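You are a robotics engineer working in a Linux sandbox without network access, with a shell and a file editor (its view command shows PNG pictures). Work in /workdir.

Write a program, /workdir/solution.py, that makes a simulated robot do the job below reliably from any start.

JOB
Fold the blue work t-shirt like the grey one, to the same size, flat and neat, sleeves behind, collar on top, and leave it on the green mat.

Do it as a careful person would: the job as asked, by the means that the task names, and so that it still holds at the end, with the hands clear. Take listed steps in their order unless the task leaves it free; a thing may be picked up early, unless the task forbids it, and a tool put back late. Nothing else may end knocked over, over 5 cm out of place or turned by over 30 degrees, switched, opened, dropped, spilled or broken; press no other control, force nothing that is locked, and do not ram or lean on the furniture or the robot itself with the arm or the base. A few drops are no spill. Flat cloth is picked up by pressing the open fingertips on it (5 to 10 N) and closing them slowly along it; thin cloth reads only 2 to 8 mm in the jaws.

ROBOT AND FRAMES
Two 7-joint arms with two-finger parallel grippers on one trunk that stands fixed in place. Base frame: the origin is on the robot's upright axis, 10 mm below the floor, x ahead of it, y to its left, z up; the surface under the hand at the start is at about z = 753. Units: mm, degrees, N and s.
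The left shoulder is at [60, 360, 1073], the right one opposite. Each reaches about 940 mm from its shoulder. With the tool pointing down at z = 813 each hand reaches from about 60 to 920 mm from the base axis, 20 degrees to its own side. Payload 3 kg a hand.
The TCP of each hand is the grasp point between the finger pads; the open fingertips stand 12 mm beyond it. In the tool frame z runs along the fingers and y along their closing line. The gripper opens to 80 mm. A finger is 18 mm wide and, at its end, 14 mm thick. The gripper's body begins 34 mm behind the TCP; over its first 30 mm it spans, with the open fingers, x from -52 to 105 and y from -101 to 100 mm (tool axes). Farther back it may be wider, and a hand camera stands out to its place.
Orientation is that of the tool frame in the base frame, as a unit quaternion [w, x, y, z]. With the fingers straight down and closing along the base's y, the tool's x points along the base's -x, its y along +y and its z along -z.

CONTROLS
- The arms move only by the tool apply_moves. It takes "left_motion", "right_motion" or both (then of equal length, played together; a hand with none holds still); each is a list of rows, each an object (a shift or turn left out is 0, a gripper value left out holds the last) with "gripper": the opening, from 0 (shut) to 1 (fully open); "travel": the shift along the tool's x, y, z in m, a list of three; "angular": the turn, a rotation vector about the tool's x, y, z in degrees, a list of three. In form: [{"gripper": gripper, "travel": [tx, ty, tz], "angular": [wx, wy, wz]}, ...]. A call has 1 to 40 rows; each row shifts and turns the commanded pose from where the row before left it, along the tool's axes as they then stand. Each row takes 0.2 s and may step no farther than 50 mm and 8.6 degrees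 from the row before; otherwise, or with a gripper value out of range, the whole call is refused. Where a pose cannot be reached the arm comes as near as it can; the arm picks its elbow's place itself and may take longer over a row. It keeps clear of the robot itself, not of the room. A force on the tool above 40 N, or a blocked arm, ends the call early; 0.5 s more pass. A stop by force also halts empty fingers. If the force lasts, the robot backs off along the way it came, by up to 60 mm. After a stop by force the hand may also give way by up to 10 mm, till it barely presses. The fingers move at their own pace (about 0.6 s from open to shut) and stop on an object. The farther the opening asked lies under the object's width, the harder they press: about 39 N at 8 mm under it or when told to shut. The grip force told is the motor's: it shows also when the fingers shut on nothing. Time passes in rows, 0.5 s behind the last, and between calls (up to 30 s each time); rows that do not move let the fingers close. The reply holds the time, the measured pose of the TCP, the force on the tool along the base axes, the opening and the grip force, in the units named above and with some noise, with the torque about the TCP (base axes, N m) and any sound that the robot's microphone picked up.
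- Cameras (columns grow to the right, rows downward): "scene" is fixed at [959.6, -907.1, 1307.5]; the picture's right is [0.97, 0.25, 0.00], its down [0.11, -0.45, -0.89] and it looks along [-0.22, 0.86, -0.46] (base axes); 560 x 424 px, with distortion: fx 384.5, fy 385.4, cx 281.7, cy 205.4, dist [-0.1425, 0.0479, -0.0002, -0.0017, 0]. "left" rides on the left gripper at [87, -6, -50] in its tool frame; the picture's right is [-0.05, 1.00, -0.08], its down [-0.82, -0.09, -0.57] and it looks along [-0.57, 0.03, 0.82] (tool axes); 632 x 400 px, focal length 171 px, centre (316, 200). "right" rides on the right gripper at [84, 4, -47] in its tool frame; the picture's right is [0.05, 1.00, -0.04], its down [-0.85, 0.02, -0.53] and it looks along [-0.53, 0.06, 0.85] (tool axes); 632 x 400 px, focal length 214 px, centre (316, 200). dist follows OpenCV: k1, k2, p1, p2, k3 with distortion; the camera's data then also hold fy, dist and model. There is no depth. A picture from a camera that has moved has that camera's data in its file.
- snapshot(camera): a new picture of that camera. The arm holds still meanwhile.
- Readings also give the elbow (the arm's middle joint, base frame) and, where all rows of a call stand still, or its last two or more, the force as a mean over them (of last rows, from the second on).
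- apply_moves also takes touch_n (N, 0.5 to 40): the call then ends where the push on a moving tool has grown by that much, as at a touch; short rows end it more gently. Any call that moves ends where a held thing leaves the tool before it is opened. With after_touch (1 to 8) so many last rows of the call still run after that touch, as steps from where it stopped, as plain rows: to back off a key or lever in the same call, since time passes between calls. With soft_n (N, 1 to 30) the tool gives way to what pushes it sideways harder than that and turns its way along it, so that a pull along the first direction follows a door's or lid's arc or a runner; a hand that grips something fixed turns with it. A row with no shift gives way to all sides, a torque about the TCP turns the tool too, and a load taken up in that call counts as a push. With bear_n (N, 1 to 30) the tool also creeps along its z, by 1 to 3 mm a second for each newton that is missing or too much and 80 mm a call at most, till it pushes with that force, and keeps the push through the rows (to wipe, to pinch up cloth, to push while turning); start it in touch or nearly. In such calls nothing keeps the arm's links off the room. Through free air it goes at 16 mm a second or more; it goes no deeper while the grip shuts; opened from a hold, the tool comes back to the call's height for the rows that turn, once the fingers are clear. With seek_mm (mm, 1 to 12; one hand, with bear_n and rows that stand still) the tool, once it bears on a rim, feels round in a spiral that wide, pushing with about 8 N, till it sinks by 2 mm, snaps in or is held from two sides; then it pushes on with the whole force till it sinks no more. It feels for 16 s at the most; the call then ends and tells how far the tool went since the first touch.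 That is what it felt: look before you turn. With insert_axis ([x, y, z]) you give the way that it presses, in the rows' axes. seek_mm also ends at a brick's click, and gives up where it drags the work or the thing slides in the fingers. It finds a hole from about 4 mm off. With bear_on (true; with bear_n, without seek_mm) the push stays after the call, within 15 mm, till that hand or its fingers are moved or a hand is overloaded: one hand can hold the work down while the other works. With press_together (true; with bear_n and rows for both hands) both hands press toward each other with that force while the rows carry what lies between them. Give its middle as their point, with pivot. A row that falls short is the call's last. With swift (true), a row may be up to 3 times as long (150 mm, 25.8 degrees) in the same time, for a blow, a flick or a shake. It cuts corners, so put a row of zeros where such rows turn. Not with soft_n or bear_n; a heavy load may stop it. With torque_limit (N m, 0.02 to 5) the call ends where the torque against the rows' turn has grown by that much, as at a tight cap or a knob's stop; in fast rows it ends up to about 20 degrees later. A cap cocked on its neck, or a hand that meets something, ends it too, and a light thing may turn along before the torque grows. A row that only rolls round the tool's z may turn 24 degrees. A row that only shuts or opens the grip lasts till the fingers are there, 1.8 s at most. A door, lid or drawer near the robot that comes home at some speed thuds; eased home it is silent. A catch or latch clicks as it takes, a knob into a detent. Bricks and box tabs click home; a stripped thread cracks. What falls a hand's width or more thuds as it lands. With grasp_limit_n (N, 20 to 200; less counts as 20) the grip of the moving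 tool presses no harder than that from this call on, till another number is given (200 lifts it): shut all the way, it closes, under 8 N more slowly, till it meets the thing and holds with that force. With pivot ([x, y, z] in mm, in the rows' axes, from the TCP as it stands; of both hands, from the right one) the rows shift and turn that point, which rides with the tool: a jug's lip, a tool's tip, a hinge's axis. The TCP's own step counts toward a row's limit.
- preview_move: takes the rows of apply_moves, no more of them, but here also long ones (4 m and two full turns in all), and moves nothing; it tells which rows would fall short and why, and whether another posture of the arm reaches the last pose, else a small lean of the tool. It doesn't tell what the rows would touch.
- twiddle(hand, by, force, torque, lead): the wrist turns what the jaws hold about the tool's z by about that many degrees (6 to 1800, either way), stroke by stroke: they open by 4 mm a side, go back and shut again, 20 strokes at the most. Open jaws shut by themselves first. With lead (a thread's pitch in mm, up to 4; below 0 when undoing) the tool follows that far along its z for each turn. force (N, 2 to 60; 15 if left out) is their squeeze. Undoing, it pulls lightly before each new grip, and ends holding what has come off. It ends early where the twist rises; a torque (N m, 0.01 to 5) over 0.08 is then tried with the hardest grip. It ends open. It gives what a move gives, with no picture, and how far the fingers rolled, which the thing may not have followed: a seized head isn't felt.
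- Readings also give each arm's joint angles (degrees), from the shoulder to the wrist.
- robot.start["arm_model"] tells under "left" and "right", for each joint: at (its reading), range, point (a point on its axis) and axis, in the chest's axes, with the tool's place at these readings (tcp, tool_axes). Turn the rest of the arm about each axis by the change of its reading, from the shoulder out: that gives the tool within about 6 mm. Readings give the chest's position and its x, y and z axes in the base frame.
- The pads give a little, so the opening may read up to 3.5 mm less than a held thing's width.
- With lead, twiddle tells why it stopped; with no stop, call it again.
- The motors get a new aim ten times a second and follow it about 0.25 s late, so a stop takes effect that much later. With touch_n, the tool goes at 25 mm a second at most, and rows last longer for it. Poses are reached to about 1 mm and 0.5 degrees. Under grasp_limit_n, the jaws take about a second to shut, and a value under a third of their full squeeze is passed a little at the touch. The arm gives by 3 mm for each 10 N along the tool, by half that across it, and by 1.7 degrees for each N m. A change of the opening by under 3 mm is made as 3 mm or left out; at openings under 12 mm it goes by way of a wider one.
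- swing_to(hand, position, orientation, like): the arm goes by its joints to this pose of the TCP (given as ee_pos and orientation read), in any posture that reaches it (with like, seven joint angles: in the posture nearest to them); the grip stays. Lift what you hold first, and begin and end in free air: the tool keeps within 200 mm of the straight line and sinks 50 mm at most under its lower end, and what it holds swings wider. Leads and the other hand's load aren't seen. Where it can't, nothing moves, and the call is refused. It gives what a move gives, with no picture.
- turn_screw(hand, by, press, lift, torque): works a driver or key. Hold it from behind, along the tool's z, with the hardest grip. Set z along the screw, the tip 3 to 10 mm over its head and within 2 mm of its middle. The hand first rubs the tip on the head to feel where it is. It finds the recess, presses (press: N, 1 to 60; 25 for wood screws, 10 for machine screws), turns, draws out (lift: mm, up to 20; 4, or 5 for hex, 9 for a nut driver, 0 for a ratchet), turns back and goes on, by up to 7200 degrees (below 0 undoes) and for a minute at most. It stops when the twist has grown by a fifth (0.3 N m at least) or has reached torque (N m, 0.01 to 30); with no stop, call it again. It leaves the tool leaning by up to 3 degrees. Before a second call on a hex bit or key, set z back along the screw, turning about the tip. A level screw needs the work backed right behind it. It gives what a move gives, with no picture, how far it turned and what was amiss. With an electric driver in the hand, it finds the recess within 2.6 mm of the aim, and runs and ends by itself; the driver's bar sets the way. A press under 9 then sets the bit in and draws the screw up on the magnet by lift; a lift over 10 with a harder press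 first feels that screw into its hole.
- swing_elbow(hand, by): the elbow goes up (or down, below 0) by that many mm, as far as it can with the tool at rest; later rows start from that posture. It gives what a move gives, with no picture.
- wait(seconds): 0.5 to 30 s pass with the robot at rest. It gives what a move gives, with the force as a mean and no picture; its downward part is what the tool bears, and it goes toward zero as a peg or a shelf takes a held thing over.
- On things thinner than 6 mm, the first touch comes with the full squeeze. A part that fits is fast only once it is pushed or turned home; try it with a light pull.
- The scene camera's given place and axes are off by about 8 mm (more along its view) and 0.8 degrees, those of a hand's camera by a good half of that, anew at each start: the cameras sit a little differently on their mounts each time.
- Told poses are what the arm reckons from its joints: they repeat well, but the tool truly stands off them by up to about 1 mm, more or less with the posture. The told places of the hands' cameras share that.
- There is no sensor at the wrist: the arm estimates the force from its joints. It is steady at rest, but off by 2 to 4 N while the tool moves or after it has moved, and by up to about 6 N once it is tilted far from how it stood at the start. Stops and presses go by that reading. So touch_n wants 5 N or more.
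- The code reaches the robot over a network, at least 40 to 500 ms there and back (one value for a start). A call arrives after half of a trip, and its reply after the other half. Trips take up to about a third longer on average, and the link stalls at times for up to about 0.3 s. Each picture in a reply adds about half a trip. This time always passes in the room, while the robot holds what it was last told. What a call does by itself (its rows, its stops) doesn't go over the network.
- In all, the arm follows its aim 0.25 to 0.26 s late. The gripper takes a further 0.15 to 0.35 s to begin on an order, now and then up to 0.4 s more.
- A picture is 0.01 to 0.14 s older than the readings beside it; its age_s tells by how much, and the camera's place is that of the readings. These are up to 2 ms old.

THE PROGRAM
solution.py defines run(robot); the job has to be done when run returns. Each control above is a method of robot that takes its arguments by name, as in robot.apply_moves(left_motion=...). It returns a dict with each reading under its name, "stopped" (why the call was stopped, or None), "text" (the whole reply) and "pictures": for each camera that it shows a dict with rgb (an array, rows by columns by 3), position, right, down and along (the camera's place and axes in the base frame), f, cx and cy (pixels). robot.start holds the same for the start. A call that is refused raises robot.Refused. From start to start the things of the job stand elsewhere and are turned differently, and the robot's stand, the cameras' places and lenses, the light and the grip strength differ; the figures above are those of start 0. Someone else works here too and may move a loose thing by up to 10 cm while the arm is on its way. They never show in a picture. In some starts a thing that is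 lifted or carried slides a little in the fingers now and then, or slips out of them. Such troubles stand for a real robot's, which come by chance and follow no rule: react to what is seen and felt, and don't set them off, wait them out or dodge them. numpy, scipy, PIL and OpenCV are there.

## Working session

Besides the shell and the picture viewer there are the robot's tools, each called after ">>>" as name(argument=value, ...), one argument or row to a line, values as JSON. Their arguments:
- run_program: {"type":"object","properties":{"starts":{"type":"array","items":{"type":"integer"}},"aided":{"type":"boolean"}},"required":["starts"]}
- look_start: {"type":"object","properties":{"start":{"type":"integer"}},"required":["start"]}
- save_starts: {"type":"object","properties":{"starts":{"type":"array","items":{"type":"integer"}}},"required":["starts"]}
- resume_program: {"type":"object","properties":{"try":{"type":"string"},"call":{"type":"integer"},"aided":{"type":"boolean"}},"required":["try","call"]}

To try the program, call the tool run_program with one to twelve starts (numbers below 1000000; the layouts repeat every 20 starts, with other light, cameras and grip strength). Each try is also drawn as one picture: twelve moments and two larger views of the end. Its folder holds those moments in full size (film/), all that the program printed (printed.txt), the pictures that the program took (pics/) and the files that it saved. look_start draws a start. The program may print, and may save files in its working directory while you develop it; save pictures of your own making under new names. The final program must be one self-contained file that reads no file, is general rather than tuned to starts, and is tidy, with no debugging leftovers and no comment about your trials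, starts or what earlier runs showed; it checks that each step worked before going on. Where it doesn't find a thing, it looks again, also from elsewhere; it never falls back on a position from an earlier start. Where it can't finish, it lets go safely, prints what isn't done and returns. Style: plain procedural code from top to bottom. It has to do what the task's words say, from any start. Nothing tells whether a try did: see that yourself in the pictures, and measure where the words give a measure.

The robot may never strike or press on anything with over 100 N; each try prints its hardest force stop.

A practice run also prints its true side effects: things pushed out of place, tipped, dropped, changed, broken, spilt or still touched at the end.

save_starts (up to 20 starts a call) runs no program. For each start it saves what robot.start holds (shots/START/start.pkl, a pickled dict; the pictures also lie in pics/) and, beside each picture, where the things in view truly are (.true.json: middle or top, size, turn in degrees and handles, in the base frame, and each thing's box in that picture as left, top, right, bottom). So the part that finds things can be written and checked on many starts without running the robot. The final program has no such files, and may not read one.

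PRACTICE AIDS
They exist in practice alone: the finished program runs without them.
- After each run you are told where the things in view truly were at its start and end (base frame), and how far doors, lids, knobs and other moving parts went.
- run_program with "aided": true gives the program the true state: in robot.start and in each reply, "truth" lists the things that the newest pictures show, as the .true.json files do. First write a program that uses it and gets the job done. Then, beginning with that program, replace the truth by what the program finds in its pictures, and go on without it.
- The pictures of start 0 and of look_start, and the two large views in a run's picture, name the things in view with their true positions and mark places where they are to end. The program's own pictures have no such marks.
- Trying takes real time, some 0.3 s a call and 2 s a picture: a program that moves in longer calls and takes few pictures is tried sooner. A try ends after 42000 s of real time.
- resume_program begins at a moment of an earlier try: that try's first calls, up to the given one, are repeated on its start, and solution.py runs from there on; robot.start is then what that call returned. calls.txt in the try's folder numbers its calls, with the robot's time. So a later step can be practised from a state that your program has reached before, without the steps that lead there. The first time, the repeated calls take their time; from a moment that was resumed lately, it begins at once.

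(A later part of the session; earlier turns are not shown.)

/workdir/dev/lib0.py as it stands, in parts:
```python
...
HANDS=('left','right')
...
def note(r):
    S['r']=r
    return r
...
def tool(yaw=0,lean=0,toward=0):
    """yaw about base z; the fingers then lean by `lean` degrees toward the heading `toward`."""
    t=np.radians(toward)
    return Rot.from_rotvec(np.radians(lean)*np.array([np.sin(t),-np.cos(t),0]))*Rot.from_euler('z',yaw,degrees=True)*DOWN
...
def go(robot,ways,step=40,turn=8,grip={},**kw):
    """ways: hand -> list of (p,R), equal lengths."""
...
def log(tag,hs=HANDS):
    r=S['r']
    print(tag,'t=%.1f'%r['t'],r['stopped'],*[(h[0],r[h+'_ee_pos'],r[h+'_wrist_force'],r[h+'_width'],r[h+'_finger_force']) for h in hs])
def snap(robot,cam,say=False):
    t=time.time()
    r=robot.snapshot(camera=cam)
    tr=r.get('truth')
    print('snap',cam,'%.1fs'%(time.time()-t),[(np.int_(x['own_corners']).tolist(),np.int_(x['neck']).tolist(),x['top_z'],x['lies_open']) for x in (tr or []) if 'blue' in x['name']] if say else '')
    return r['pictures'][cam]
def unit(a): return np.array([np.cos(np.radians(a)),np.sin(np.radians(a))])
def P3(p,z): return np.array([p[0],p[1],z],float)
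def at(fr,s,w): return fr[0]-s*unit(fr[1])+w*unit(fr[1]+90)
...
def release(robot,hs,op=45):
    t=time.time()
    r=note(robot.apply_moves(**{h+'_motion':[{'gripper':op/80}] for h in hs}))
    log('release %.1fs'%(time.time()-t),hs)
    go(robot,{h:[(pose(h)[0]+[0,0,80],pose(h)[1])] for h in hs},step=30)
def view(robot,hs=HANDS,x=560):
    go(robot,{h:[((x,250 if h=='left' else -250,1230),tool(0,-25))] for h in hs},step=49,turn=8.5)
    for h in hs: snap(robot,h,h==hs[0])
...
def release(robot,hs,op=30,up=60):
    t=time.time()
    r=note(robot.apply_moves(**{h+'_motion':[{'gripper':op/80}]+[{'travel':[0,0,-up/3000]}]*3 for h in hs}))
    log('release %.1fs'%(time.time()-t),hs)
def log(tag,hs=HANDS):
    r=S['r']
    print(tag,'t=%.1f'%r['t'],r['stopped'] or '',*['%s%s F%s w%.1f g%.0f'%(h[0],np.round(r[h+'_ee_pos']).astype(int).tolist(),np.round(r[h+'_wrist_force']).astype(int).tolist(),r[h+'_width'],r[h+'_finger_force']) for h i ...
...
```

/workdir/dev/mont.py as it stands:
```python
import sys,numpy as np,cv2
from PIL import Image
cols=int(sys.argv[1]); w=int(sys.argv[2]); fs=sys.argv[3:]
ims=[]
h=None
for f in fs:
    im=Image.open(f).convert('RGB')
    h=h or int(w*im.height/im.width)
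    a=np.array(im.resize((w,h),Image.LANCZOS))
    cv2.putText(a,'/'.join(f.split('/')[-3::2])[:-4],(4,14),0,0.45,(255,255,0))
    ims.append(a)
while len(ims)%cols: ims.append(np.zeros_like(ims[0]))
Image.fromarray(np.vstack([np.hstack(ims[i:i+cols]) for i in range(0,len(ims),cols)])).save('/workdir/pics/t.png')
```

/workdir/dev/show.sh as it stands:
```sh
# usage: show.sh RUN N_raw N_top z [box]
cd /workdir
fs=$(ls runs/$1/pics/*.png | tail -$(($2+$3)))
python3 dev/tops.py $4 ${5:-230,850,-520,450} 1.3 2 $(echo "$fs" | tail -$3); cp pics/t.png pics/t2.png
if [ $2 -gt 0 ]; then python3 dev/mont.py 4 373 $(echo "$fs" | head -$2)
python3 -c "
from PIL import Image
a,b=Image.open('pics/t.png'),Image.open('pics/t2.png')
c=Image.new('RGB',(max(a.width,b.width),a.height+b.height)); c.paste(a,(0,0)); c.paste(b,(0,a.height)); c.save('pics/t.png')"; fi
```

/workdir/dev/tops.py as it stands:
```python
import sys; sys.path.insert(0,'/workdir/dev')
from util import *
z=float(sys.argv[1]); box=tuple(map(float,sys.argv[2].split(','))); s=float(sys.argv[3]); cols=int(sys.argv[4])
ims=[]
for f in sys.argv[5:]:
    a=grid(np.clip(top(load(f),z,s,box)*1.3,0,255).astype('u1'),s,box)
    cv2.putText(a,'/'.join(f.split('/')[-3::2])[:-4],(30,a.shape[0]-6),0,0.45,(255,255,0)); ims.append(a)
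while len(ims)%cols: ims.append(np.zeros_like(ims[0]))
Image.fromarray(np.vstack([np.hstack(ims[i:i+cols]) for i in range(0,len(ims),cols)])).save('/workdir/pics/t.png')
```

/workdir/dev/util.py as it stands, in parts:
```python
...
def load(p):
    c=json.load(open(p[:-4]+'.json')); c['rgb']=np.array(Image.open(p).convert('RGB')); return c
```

View /workdir/pics/t.png

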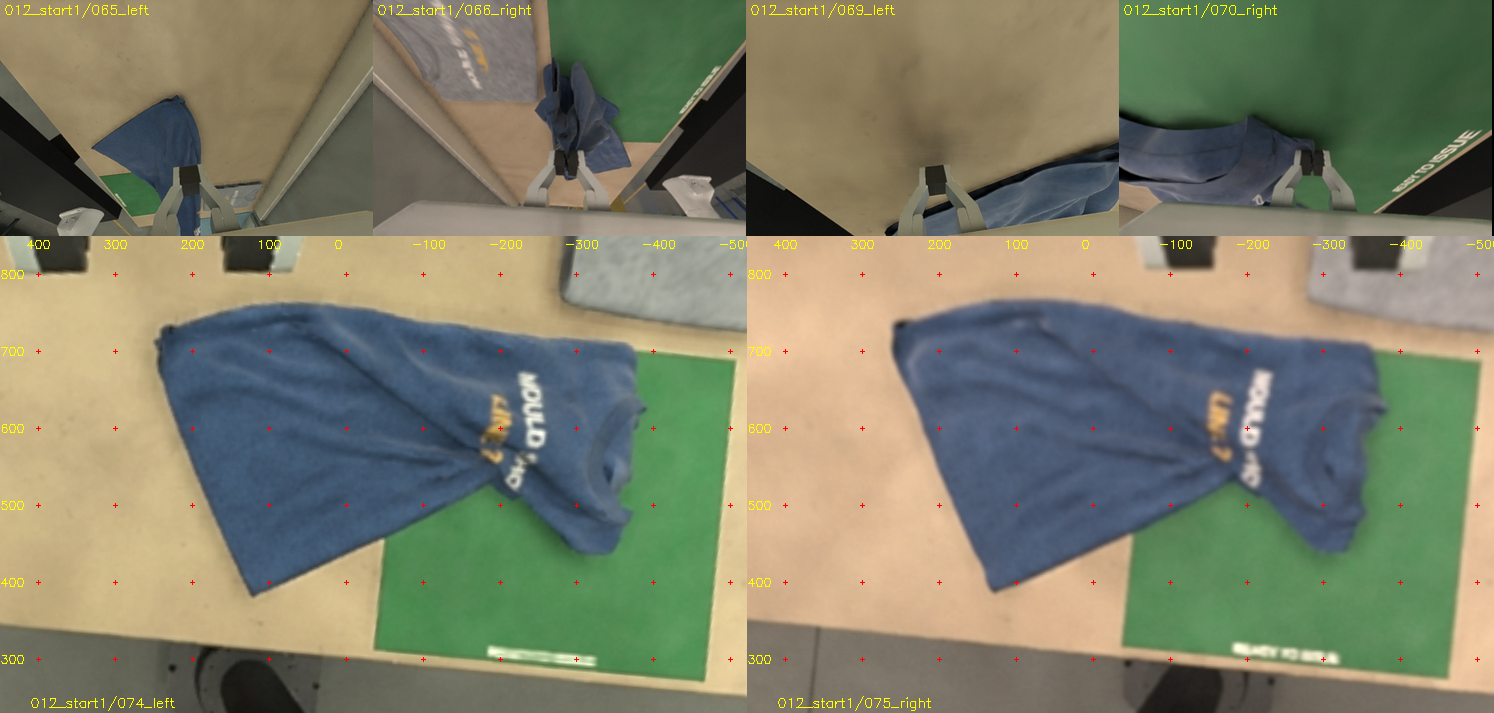

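```bash
cd /workdir; cat dev/lib0.py > solution.py; cat >> solution.py <<'E'
def run(robot):
    note(robot.start)
    zt=747; a=-5.5
    fr=(np.array([583,-363.]),a-90)
    g={'left':(at(fr,632,-138),tool(a-90)),'right':(at(fr,36,-140),tool(a+90))}
    go(robot,{h:[(P3(p,zt+100),R)] for h,(p,R) in g.items()},step=49,turn=8.5,grip={h:48/80 for h in HANDS})
    go(robot,{h:[(P3(p,zt+36),R),(P3(p,zt+21),R)] for h,(p,R) in g.items()},step=45)
    for rows in ([48,48],[36],[24],[14],[0]):
        note(robot.apply_moves(**{h+'_motion':[{'gripper':x/80} for x in rows] for h in g},bear_n=7)); log('p')
        snap(robot,'left');snap(robot,'right')
    go(robot,{h:[(P3(p,zt+70),R)] for h,(p,R) in g.items()},step=25)
    snap(robot,'left');snap(robot,'right')
E
```

```text
(no output)
```

>>> resume_program(
  try="011_start1",
  call=42,
  aided=true,
)

```text
start 1: the program ran to its end; ended at 111 s after 20 calls; force stops 0; side effects: wt shirt is still touched; picture: runs/013_start1/film.png
truly, at the start (base frame, mm): green mat top [501.0, -274.0, 750.0], turned -96.0 degrees; blue work t-shirt middle [604.0, 376.0, 751.0], its own corners (two of the hem, then the upper outer ends) [[496.0, 698.0, 749.0], [713.0, 258.0, 755.0], [686.0, -14.0, 748.0], [760.0, 706.0, 748.0]], the middle of its top edge [853.0, 333.0, 749.0], 75% lying open
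truly, at the end (base frame, mm): blue work t-shirt middle [569.0, -58.0, 758.0], its own corners (two of the hem, then the upper outer ends) [[722.0, 220.0, 749.0], [478.0, 320.0, 749.0], [262.0, -212.0, 740.0], [522.0, -236.0, 752.0]], the middle of its top edge [570.0, -358.0, 757.0], 70% lying open
go 2.1s t=89.5 l[507, 279, 848] F[0, -1, 1] w47.6 g0 r[446, -313, 847] F[-1, 0, 0] w47.8 g0
go 4.3s t=91.1 l[506, 279, 767] F[0, 0, 3] w47.6 g0 r[447, -313, 768] F[0, 0, 0] w47.8 g0
p t=92.4 l[506, 279, 766] F[1, -1, 0] w47.6 g0 r[447, -313, 766] F[-1, 0, 2] w47.8 g0
snap left 4.4s 
snap right 6.6s 
p t=95.0 l[506, 279, 762] F[-1, -1, 6] w35.7 g0 r[447, -313, 765] F[0, 0, 4] w36.0 g1
snap left 3.9s 
snap right 5.7s 
p t=97.9 l[507, 278, 762] F[-1, -1, 8] w23.2 g1 r[447, -313, 765] F[0, 1, 6] w23.8 g3
snap left 3.9s 
snap right 4.4s 
p t=100.3 l[506, 278, 762] F[1, -1, 7] w13.6 g1 r[448, -313, 765] F[0, 0, 7] w15.1 g3
snap left 5.1s 
snap right 6.2s 
p t=107.4 l[507, 278, 762] F[-1, -1, 8] w4.9 g5 r[447, -313, 765] F[-1, 1, 12] w2.6 g25
snap left 4.8s 
snap right 5.6s 
go 18.8s t=110.0 l[505, 280, 814] F[-1, -1, -1] w4.3 g4 r[447, -314, 814] F[-1, -1, -2] w2.6 g25
snap left 3.6s 
snap right 5.4s
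```

```bash
cd /workdir; R=$(ls runs | tail -1); echo $R; python3 dev/mont.py 4 420 $(ls runs/$R/pics/*.png | tail -12)
```

```text
013_start1
```

View /workdir/pics/t.png

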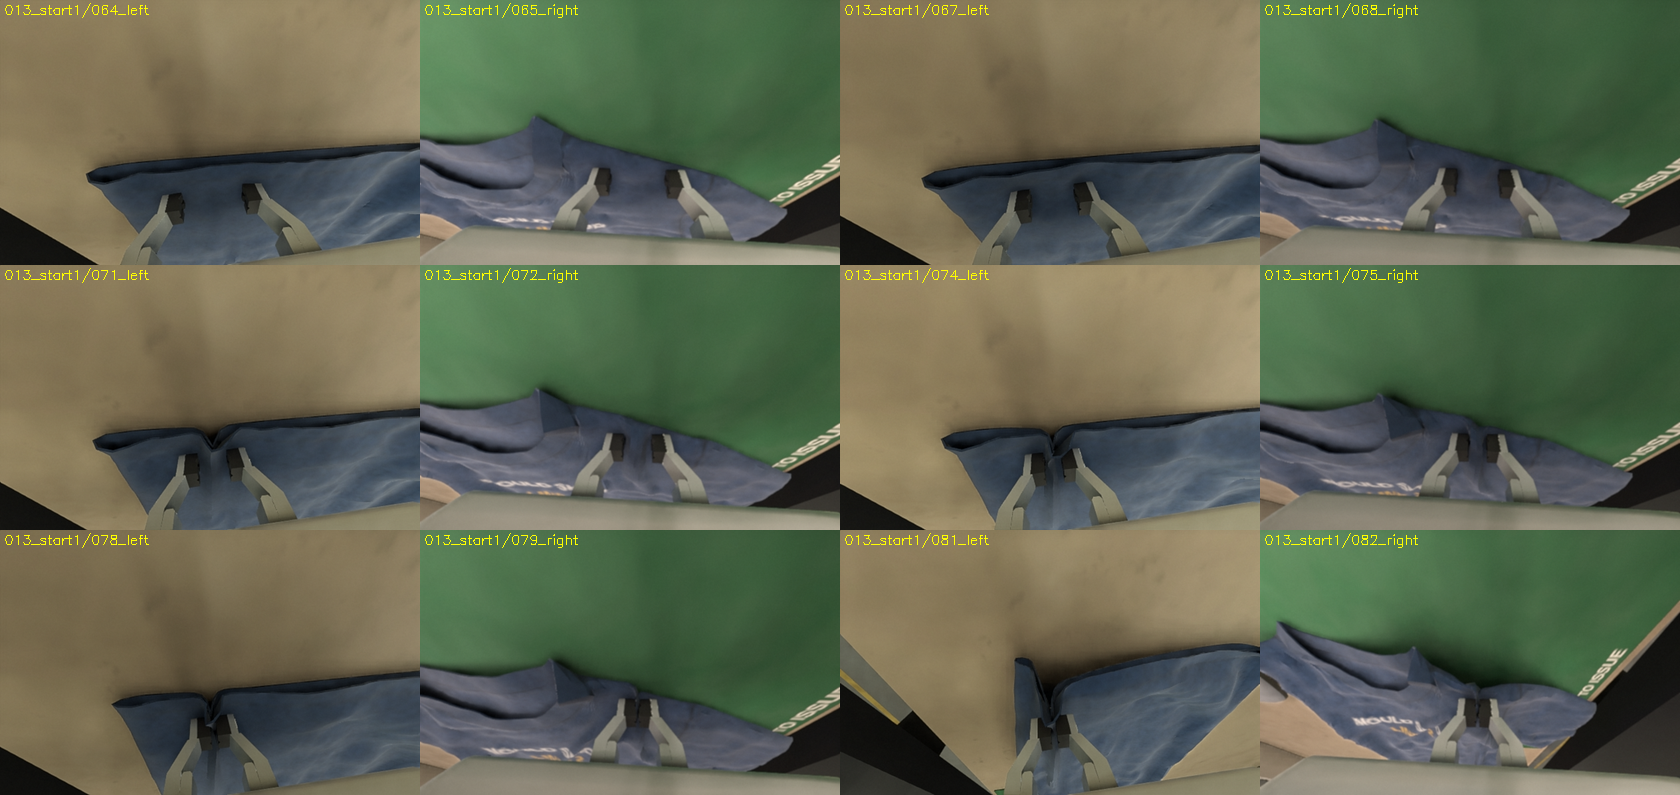

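```bash
cd /workdir; cat >> dev/lib0.py <<'E'
def pinch(robot,g,zt,op=60,force=9,dz=19):
    if not isinstance(dz,dict): dz={h:dz for h in g}
    go(robot,{h:[(P3(p,zt+dz[h]+12),R),(P3(p,zt+dz[h]),R)] for h,(p,R) in g.items()},step=45,turn=8.5,grip={h:op/80 for h in g})
    t=time.time()
    rows=[{'gripper':op/80}]*5+[{'gripper':x/80} for x in np.linspace(op,12,4)[1:]]
    r=note(robot.apply_moves(**{h+'_motion':rows for h in g},bear_n=force))
    log('gather %.1fs'%(time.time()-t),g)
    r=note(robot.apply_moves(**{h+'_motion':[{'gripper':0}] for h in g}))
    log('pinch %.1fs'%(time.time()-t),g)
    return r
E
cat dev/lib0.py > solution.py; cat >> solution.py <<'E'
def run(robot):
    note(robot.start)
    zt=747; a=-5.5
    fr=(np.array([583,-363.]),a-90)
    g={'left':(at(fr,636,-138),tool(a-90)),'right':(at(fr,40,-140),tool(a+90))}
    go(robot,{h:[(P3(p,zt+100),R)] for h,(p,R) in g.items()},step=49,turn=8.5,grip={h:60/80 for h in HANDS})
    pinch(robot,g,zt,dz={'left':17,'right':20})
    snap(robot,'left');snap(robot,'right')
    def both(pts,step=35):
        go(robot,{'left':[(P3(at(fr,636,w),zt+z),tool(a-90)) for w,z in pts],'right':[(P3(at(fr,40,w),zt+z),tool(a+90)) for w,z in pts]},step=step)
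    both([(-125,60),(-20,200),(85,260)])
    snap(robot,'left',1);snap(robot,'right')
    both([(85,232),(-120,40),(-150,26)])
    release(robot,HANDS)
    view(robot)
E
```

```text
(no output)
```

>>> resume_program(
  try="011_start1",
  call=42,
  aided=true,
)

```text
start 1: the program ran to its end; ended at 116 s after 14 calls; force stops 0; side effects: none; picture: runs/014_start1/film.png
truly, at the start (base frame, mm): green mat top [501.0, -274.0, 750.0], turned -96.0 degrees; blue work t-shirt middle [604.0, 376.0, 751.0], its own corners (two of the hem, then the upper outer ends) [[496.0, 698.0, 749.0], [713.0, 258.0, 755.0], [686.0, -14.0, 748.0], [760.0, 706.0, 748.0]], the middle of its top edge [853.0, 333.0, 749.0], 75% lying open
truly, at the end (base frame, mm): green mat top [501.0, -274.0, 750.0], turned -96.0 degrees; blue work t-shirt middle [605.0, -63.0, 756.0], its own corners (two of the hem, then the upper outer ends) [[721.0, 219.0, 749.0], [537.0, 309.0, 749.0], [641.0, -252.0, 763.0], [522.0, -237.0, 752.0]], the middle of its top edge [569.0, -356.0, 752.0], 54% lying open
go 1.5s t=89.6 l[508, 283, 847] F[-1, 0, 0] w59.7 g0 r[446, -309, 847] F[-1, 0, -1] w59.7 g0
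go 3.2s t=91.1 l[506, 283, 764] F[-1, 0, 3] w59.7 g0 r[448, -310, 768] F[-1, 0, 0] w59.7 g0
gather 30.3s t=95.1 l[508, 283, 762] F[-3, -1, 20] w12.2 g0 r[449, -309, 766] F[1, -1, 3] w11.9 g0
pinch 76.4s t=100.9 l[507, 283, 762] F[-3, -1, 20] w4.3 g4 r[448, -309, 766] F[0, 1, 3] w3.5 g4
snap left 3.3s 
snap right 6.1s 
go 24.9s t=105.5 l[729, 261, 1000] F[0, -2, 0] w4.1 g5 r[671, -333, 1001] F[1, 1, -2] w3.2 g4
snap left 2.7s [([[721, 220, 749], [719, 295, 941], [654, -253, 784], [522, -237, 755]], [676, -368, 855], 1013.0, 0.25)]
snap right 3.3s 
go 22.6s t=109.5 l[495, 284, 774] F[1, -1, 0] w4.1 g5 r[437, -308, 773] F[1, 0, -1] w3.5 g4
release 15.6s t=111.5 l[494, 284, 833] F[0, -1, -2] w30.2 g0 r[438, -309, 832] F[0, 0, -1] w30.2 g0
go 1.9s t=114.8 l[560, 249, 1230] F[-1, 0, 1] w30.2 g0 r[560, -250, 1230] F[-1, 1, -2] w30.2 g0
snap left 0.8s [([[721, 219, 749], [537, 309, 749], [641, -252, 763], [522, -237, 752]], [569, -356, 752], 779.0, 0.54)]
snap right 0.5s
```

```bash
cd /workdir; R=$(ls runs | tail -1); echo $R; tail -n1 runs/$R/calls.txt; bash dev/show.sh $R 4 2 754
```

```text
014_start1
56 115.7 s snapshot
```

View /workdir/pics/t.png

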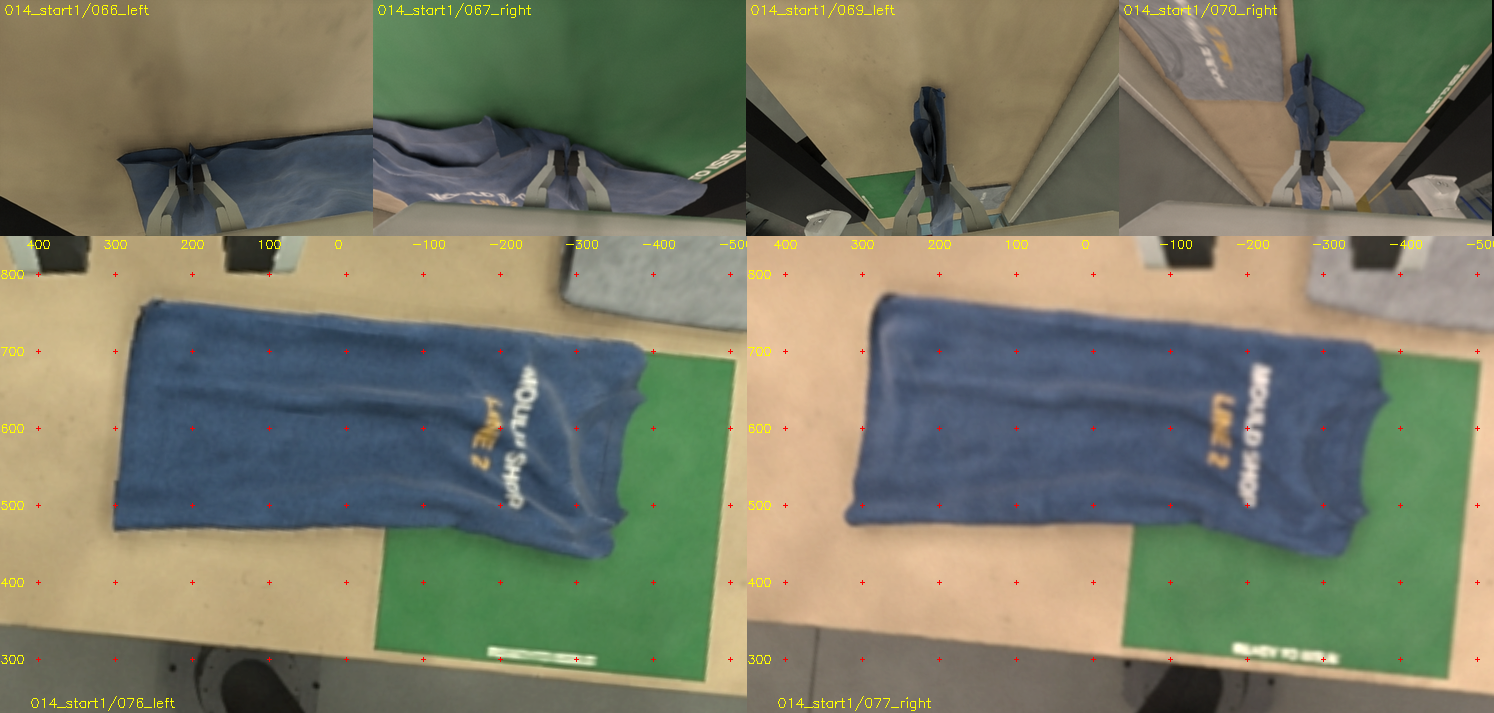

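```bash
cd /workdir; cat >> dev/lib0.py <<'E'
def pinch(robot,g,zt,op=60,force=8,dz=19):
    if not isinstance(dz,dict): dz={h:dz for h in g}
    go(robot,{h:[(P3(p,zt+dz[h]+12),R),(P3(p,zt+dz[h]),R)] for h,(p,R) in g.items()},step=45,turn=8.5,grip={h:op/80 for h in g})
    t=time.time()
    for k in range(4):
        r=note(robot.apply_moves(**{h+'_motion':[{'gripper':op/80}]*4 for h in g},bear_n=force)); log('bear',g)
        if all(5<r[h+'_wrist_force'][2]<13 for h in g): break
    rows=[{'gripper':x/80} for x in np.linspace(op,14,4)[1:]]+[{'gripper':0}]
    r=note(robot.apply_moves(**{h+'_motion':rows for h in g},bear_n=force))
    log('pinch %.1fs'%(time.time()-t),g)
    return r
E
cat dev/lib0.py > solution.py; cat >> solution.py <<'E'
def run(robot):
    note(robot.start)
    zt=747; a=-3
    c=np.array([604,-16.]); d=108
    def pair(c,a,z,lean=0):
        return {'left':(P3(c+d*unit(a),zt+z),tool(a-180,lean,a-90)),'right':(P3(c-d*unit(a),zt+z),tool(a,lean,a-90))}
    def both(ps,step=30):
        go(robot,{h:[p[h] for p in ps] for h in HANDS},step=step)
    go(robot,{'left':[((650,200,1050),tool(-90)),pair(c,a,100)['left']],'right':[((480,-200,1050),tool(0)),pair(c,a,100)['right']]},step=49,turn=8.5,grip={h:60/80 for h in HANDS})
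    pinch(robot,{h:(p[:2],R) for h,(p,R) in pair(c,a,0).items()},zt,dz=21)
    snap(robot,'left');snap(robot,'right')
    both([pair(c,a,200)])
    snap(robot,'left',1);snap(robot,'right')
    both([pair(c,a,395)])
    snap(robot,'left',1);snap(robot,'right')
    m=np.array([501,-274.])+20*unit(84); U=unit(-6)
    both([pair(m+165*U,84,395,35)])
    both([pair(m+150*U,84,350,35),pair(m,84,200,22)])
    snap(robot,'left',1);snap(robot,'right')
    both([pair(m-150*U,84,55,8),pair(m-180*U,84,34,5)])
    snap(robot,'left',1);snap(robot,'right')
    release(robot,HANDS,40)
    go(robot,{'left':[((450,100,1000),tool(-50))],'right':[((450,-380,1000),tool(50))]},step=49)
    view(robot); snap(robot,'scene')
E
```

```text
(no output)
```

>>> resume_program(
  try="014_start1",
  call=56,
  aided=true,
)

```text
start 1: the program ran to its end; ended at 160 s after 25 calls; force stops 0; side effects: none; picture: runs/015_start1/film.png
truly, at the start (base frame, mm): green mat top [501.0, -274.0, 750.0], turned -96.0 degrees; blue work t-shirt middle [604.0, 376.0, 751.0], its own corners (two of the hem, then the upper outer ends) [[496.0, 698.0, 749.0], [713.0, 258.0, 755.0], [686.0, -14.0, 748.0], [760.0, 706.0, 748.0]], the middle of its top edge [853.0, 333.0, 749.0], 75% lying open
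truly, at the end (base frame, mm): green mat top [501.0, -274.0, 750.0], turned -96.0 degrees; blue work t-shirt middle [434.0, -166.0, 776.0], its own corners (two of the hem, then the upper outer ends) [[561.0, -69.0, 768.0], [418.0, -72.0, 759.0], [417.0, -117.0, 776.0], [539.0, -105.0, 751.0]], the middle of its top edge [529.0, -175.0, 752.0], 18% lying open
7.0 g9
snap left 4.3s 
snap right 6.8s 
go 25.2s t=138.7 l[711, -22, 943] F[-1, 1, 0] w8.1 g25 r[496, -10, 943] F[-1, 1, 0] w6.7 g8
snap left 2.7s [([[711, 89, 749], [526, 176, 749], [648, -148, 760], [540, -137, 753]], [584, -268, 752], 953.0, 0.36)]
snap right 3.8s 
go 18.3s t=142.1 l[712, -21, 1047] F[2, 0, -2] w8.1 g24 r[497, -10, 1057] F[0, 0, -1] w6.7 g8 left hand out of reach, approached as far as the arm can: row 4 (row 4: the arm would meet the other arm; short by 9.0 mm and 0.0 degrees)
snap left 2.5s [([[711, -39, 761], [498, 19, 749], [540, 12, 796], [615, -36, 764]], [584, -147, 752], 1066.0, 0.16)]
snap right 3.1s 
go 6.3s t=144.1 l[712, -22, 1047] F[-2, 0, -2] w8.1 g25 r[500, -17, 1059] F[-1, 1, 0] w6.7 g9 left hand out of reach, approached as far as the arm can: row 1 (row 1: the arm would meet the other arm; short by 12.0 mm and 6.0 degrees) right hand out of reach, approached as far as the arm can: row 1 (row 1: the arm would meet the other arm; short by 21.0 mm and 5.0 degrees)
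go 7.2s t=145.2 l[711, -24, 1049] F[0, 0, -1] w8.1 g24 r[503, -25, 1059] F[0, 1, -2] w6.7 g8 left hand out of reach, approached as far as the arm can: row 1 (row 1: the arm would meet the other arm; short by 10.0 mm and 6.0 degrees) right hand out of reach, approached as far as the arm can: row 1 (row 1: the arm would meet the other arm; short by 21.0 mm and 5.0 degrees)
snap left 2.4s [([[713, -38, 762], [497, -1, 749], [548, 4, 799], [614, -40, 764]], [585, -147, 752], 1068.0, 0.16)]
snap right 3.3s 
go 55.4s t=151.0 l[336, -131, 782] F[2, -2, 2] w7.8 g23 r[314, -342, 781] F[1, 2, -1] w6.1 g7
snap left 7.4s [([[557, -70, 771], [417, -73, 760], [414, -117, 773], [539, -105, 751]], [529, -175, 752], 825.0, 0.17)]
snap right 7.6s 
release 29.8s t=154.8 l[330, -130, 841] F[-1, -2, -1] w39.7 g0 r[308, -342, 840] F[0, 1, -1] w40.3 g0
go 0.9s t=156.8 l[399, 2, 932] F[2, -1, 0] w39.7 g0 r[370, -358, 908] F[0, -1, 0] w40.3 g0 right hand out of reach, approached as far as the arm can: row 4 (row 4: joint 5, 6 at its end (1 is at the shoulder); short by 31.0 mm and 5.0 degrees)
go 0.5s t=157.8 l[416, 29, 965] F[0, -1, -1] w39.7 g0 r[370, -356, 910] F[-1, -1, 0] w40.3 g0 right hand out of reach, approached as far as the arm can: row 1 (row 1: joint 5, 6 at its end (1 is at the shoulder); short by 41.0 mm and 8.0 degrees)
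snap left 0.7s [([[561, -69, 768], [418, -72, 759], [417, -117, 776], [539, -105, 751]], [529, -175, 752], 826.0, 0.18)]
snap right 0.5s 
snap scene 0.6s
```

```bash
cd /workdir; R=$(ls runs | tail -1); echo $R; tail -n1 runs/$R/calls.txt; python3 dev/mont.py 4 420 $(ls runs/$R/pics/*.png | tail -13|head -12)
```

```text
015_start1
81 159.2 s snapshot
```

View /workdir/pics/t.png

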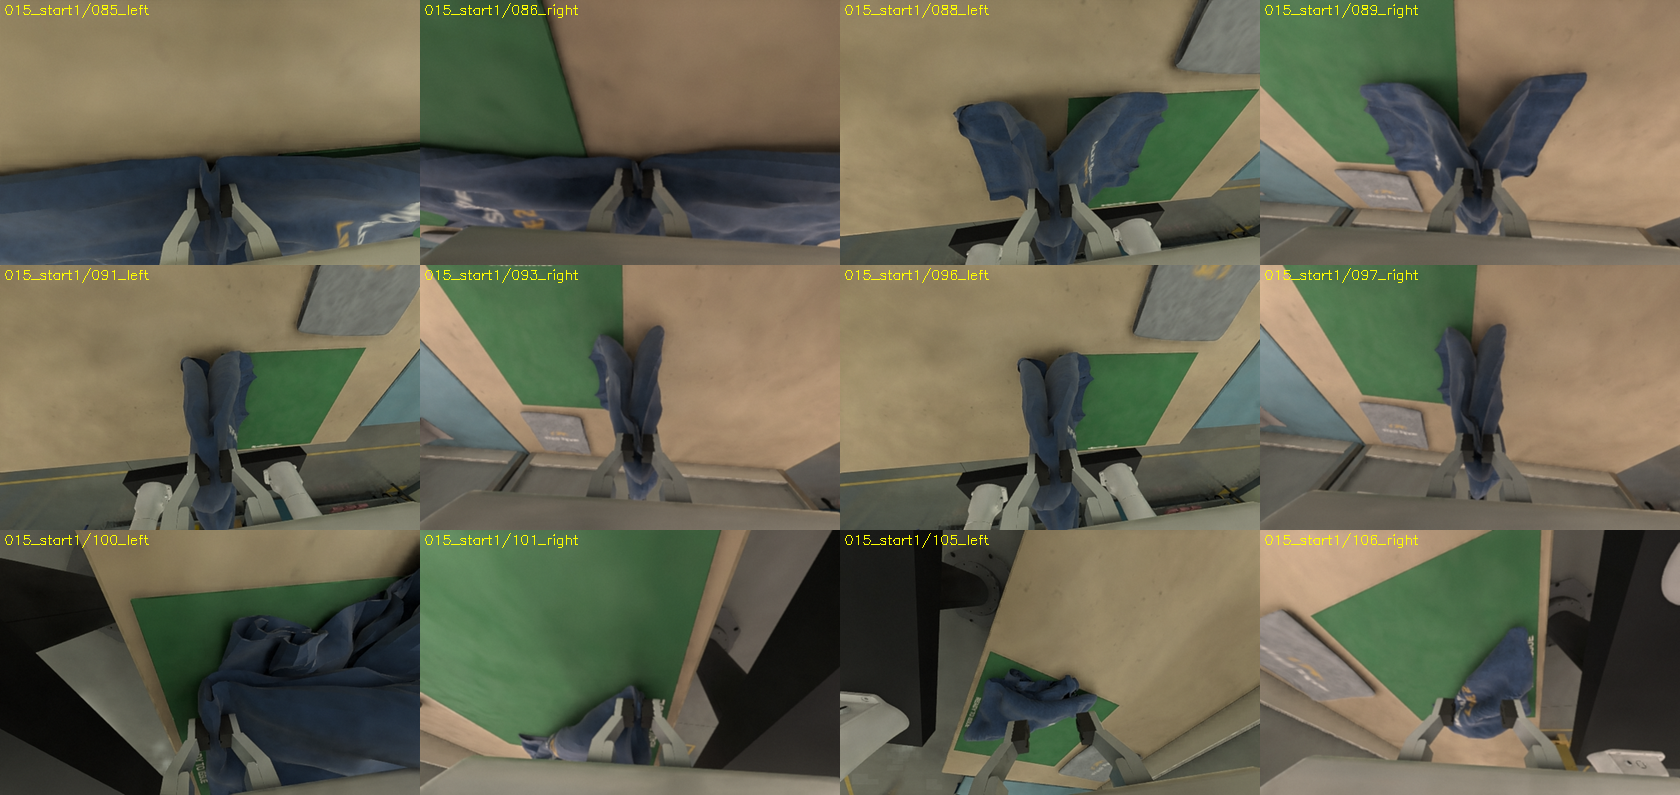

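```bash
cd /workdir; head -8 runs/015_start1/printed.txt | cut -c1-200; cat > dev/arm.py <<'E'
import numpy as np, pickle
from scipy.spatial.transform import Rotation as Rot
M=pickle.load(open('/workdir/shots/0/start.pkl','rb'))['arm_model']
C=np.array([0,0,1073.])
def rod(a,t):
    K=np.array([[0,-a[2],a[1]],[a[2],0,-a[0]],[-a[1],a[0],0]]); return np.eye(3)+np.sin(t)*K+(1-np.cos(t))*K@K
def fk(h,q):
    m=M[h]; R=np.eye(3); t=np.zeros(3); P=[];A=[]
    for i in range(7):
        p=np.array(m['point'][i]); a=np.array(m['axis'][i]); a/=np.linalg.norm(a)
        P.append(R@p+t+C); A.append(R@a)
        Ri=rod(a,np.radians(q[i]-m['at'][i])); t=t+R@(p-Ri@p); R=R@Ri
    return R@m['tcp']+t+C, R@np.array(m['tool_axes']).T, np.array(P),np.array(A)
def ik(h,q,p,R,it=30):
    q=np.array(q,float); lo,hi=np.array(M[h]['range']).T; R=R.as_matrix()
    for k in range(it):
        x,X,P,A=fk(h,q)
        e=np.r_[(p-x)/1000,0.3*Rot.from_matrix(R@X.T).as_rotvec()]
        if np.linalg.norm(e)<2e-4: break
        J=np.vstack([np.cross(A,x-P).T/1000,0.3*A.T])
        dq=np.degrees(J.T@np.linalg.solve(J@J.T+1e-4*np.eye(6),e))
        q=np.clip(q+dq*min(1,10/np.abs(dq).max()),lo,hi)
    return q,np.linalg.norm(e)*1000
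def spheres(h,q):
    x,X,P,A=fk(h,q); s=[]
    def seg(a,b,r,n=6): s.extend([np.r_[a+(b-a)*k,r] for k in np.linspace(0,1,n)])
    seg(P[1],P[2],70); seg(P[3],P[4],62,9); seg(P[4],P[6]-X[:,2]*107,55,3); seg(x-X[:,2]*250,x-X[:,2]*90,48)
    seg(x-X[:,2]*65-X[:,1]*75,x-X[:,2]*65+X[:,1]*75,33); seg(x-X[:,2]*90,x-X[:,2]*55+X[:,0]*88,22,4)
    return np.array(s)
def gap(ql,qr):
    a,b=spheres('left',ql),spheres('right',qr)
    return (np.linalg.norm(a[:,None,:3]-b[None,:,:3],axis=2)-a[:,None,3]-b[None,:,3]).min()
class Sim:
    def __init__(s): s.q={h:np.array(M[h]['at'],float) for h in M}
    def go(s,ways,say=True):
        out=[]
        for i in range(len(next(iter(ways.values())))):
            cur={h:fk(h,s.q[h])[:2] for h in ways}
            n=max(max(int(np.linalg.norm(ways[h][i][0]-cur[h][0])/40),int(np.degrees((Rot.from_matrix(cur[h][1]).inv()*ways[h][i][1]).magnitude())/8))+1 for h in ways)
            err=0;g=999;j6=999
            for k in range(1,n+1):
                for h in ways:
                    p,R=cur[h][0],Rot.from_matrix(cur[h][1]); q,Q=ways[h][i]
                    s.q[h],e=ik(h,s.q[h],p+(np.asarray(q)-p)*k/n,R*Rot.from_rotvec((R.inv()*Q).as_rotvec()*k/n)); err=max(err,e); j6=min(j6,s.q[h][5])
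                g=min(g,gap(s.q['left'],s.q['right']))
            out.append((err,g,j6))
            if say: print('err %.0f gap %.0f j6 %.0f'%(err,g,j6),*[s.q[h].round().astype(int) for h in M])
        return out
E
cat > dev/t1.py <<'E'
import sys; sys.path.insert(0,'/workdir/dev')
from lib0 import *
from arm import *
print(fk('left',[15.5, -25.1, 7.2, 91.4, -15.7, 67.3, 53.3])[0])
zt=747; a=-3
c=np.array([604,-16.]); d=108
def pair(c,a,z,ll=0,lr=0):
    return {'left':(P3(c+d*unit(a),zt+z),tool(a-180,ll,a-90)),'right':(P3(c-d*unit(a),zt+z),tool(a,lr,a-90))}
def start():
    s=Sim()
    s.go({h:[((560,250 if h=='left' else -250,1230),tool(0,-25))] for h in HANDS},0)
    s.go({'left':[((650,200,1050),tool(-90)),pair(c,a,100)['left']],'right':[((480,-200,1050),tool(0)),pair(c,a,100)['right']]})
    return s
def both(s,ps): s.go({h:[p[h] for p in ps] for h in HANDS})
s=start(); both(s,[pair(c,a,z) for z in (15,200,300)])
print()
m=np.array([501,-274.])+20*unit(84); U=unit(-6); V=unit(87)
s=start(); both(s,[pair(c,a,15),pair(c-30*V,a,140,15,0),pair(c-100*V,a+5,260,35,0),pair(c-160*V,a+15,350,45,0),pair(c-170*V,a+30,400,45,0),pair(m+185*U,84,400,40,15),pair(m+20*U,84,200,15,0),pair(m-160*U,84,34,0,-18)])
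E
python3 dev/t1.py
```

```text
go 3.3s t=122.7 l[713, -21, 846] F[-1, -2, 1] w60.3 g0 r[497, -11, 846] F[0, 0, 0] w60.3 g0
go 4.8s t=124.1 l[712, -22, 769] F[-1, -2, 1] w60.3 g0 r[496, -10, 768] F[0, 0, 0] w60.3 g0
bear t=126.2 l[712, -22, 766] F[-1, 0, 8] w60.3 g0 r[496, -10, 765] F[-2, -1, 7] w59.7 g0
pinch 115.0s t=135.2 l[713, -22, 766] F[0, -2, 8] w8.4 g25 r[496, -10, 764] F[-2, 0, 8] w7.0 g9
snap left 4.3s 
snap right 6.8s 
go 25.2s t=138.7 l[711, -22, 943] F[-1, 1, 0] w8.1 g25 r[496, -10, 943] F[-1, 1, 0] w6.7 g8
snap left 2.7s [([[711, 89, 749], [526, 176, 749], [648, -148, 760], [540, -137, 753]], [584, -268, 752], 953.0, 0.36)]
[ 501.07648756  200.05652085 1550.50512958]
err 0 gap 252 j6 57 [  6  12  10 106  -2  62 -73] [ 14 -16   7 139   2  57  19]
err 0 gap 10 j6 33 [  16   55   22   70  -21   58 -143] [ 25  23  13 125 -10  33  48]
err 0 gap 12 j6 24 [  17   64   20   66  -23   53 -143] [ 28  34  10 123 -14  24  51]
err 0 gap 5 j6 28 [  15   48   24   68  -19   68 -144] [ 22  11  17 124  -5  45  45]
err 0 gap -1 j6 49 [  16   45   25   58  -18   80 -146] [ 22   3  17 118  -1  59  43]

err 0 gap 252 j6 57 [  6  12  10 106  -2  62 -73] [ 14 -16   7 139   2  57  19]
err 0 gap 10 j6 33 [  16   55   22   70  -21   58 -143] [ 25  23  13 125 -10  33  48]
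err 0 gap 12 j6 24 [  17   64   20   66  -23   53 -143] [ 28  34  10 123 -14  24  51]
err 0 gap 22 j6 26 [   8   53   31   75  -14   51 -148] [ 21  15  15 129  -7  36  44]
err 0 gap 59 j6 39 [   2   49   43   76   -2   44 -149] [ 15  -5  14 134   2  51  26]
err 0 gap 87 j6 35 [   3   44   46   77    3   35 -140] [ 12 -16   8 132   3  64   7]
err 0 gap 104 j6 27 [   6   33   39   86    2   27 -122] [ 12 -19   4 127   1  71 -12]
err 0 gap 105 j6 24 [ 47  36  -6  68 -27  46 -39] [  8   1 -10 110  -1  54 -85]
err 0 gap 108 j6 40 [ 47  28   2 101 -17  41 -36] [  9  -5  -9 145  -1  40 -83]
err 0 gap 102 j6 25 [ 50  33   9 121 -10  27 -30] [ 11   8  -7 165   9  25 -89]
```

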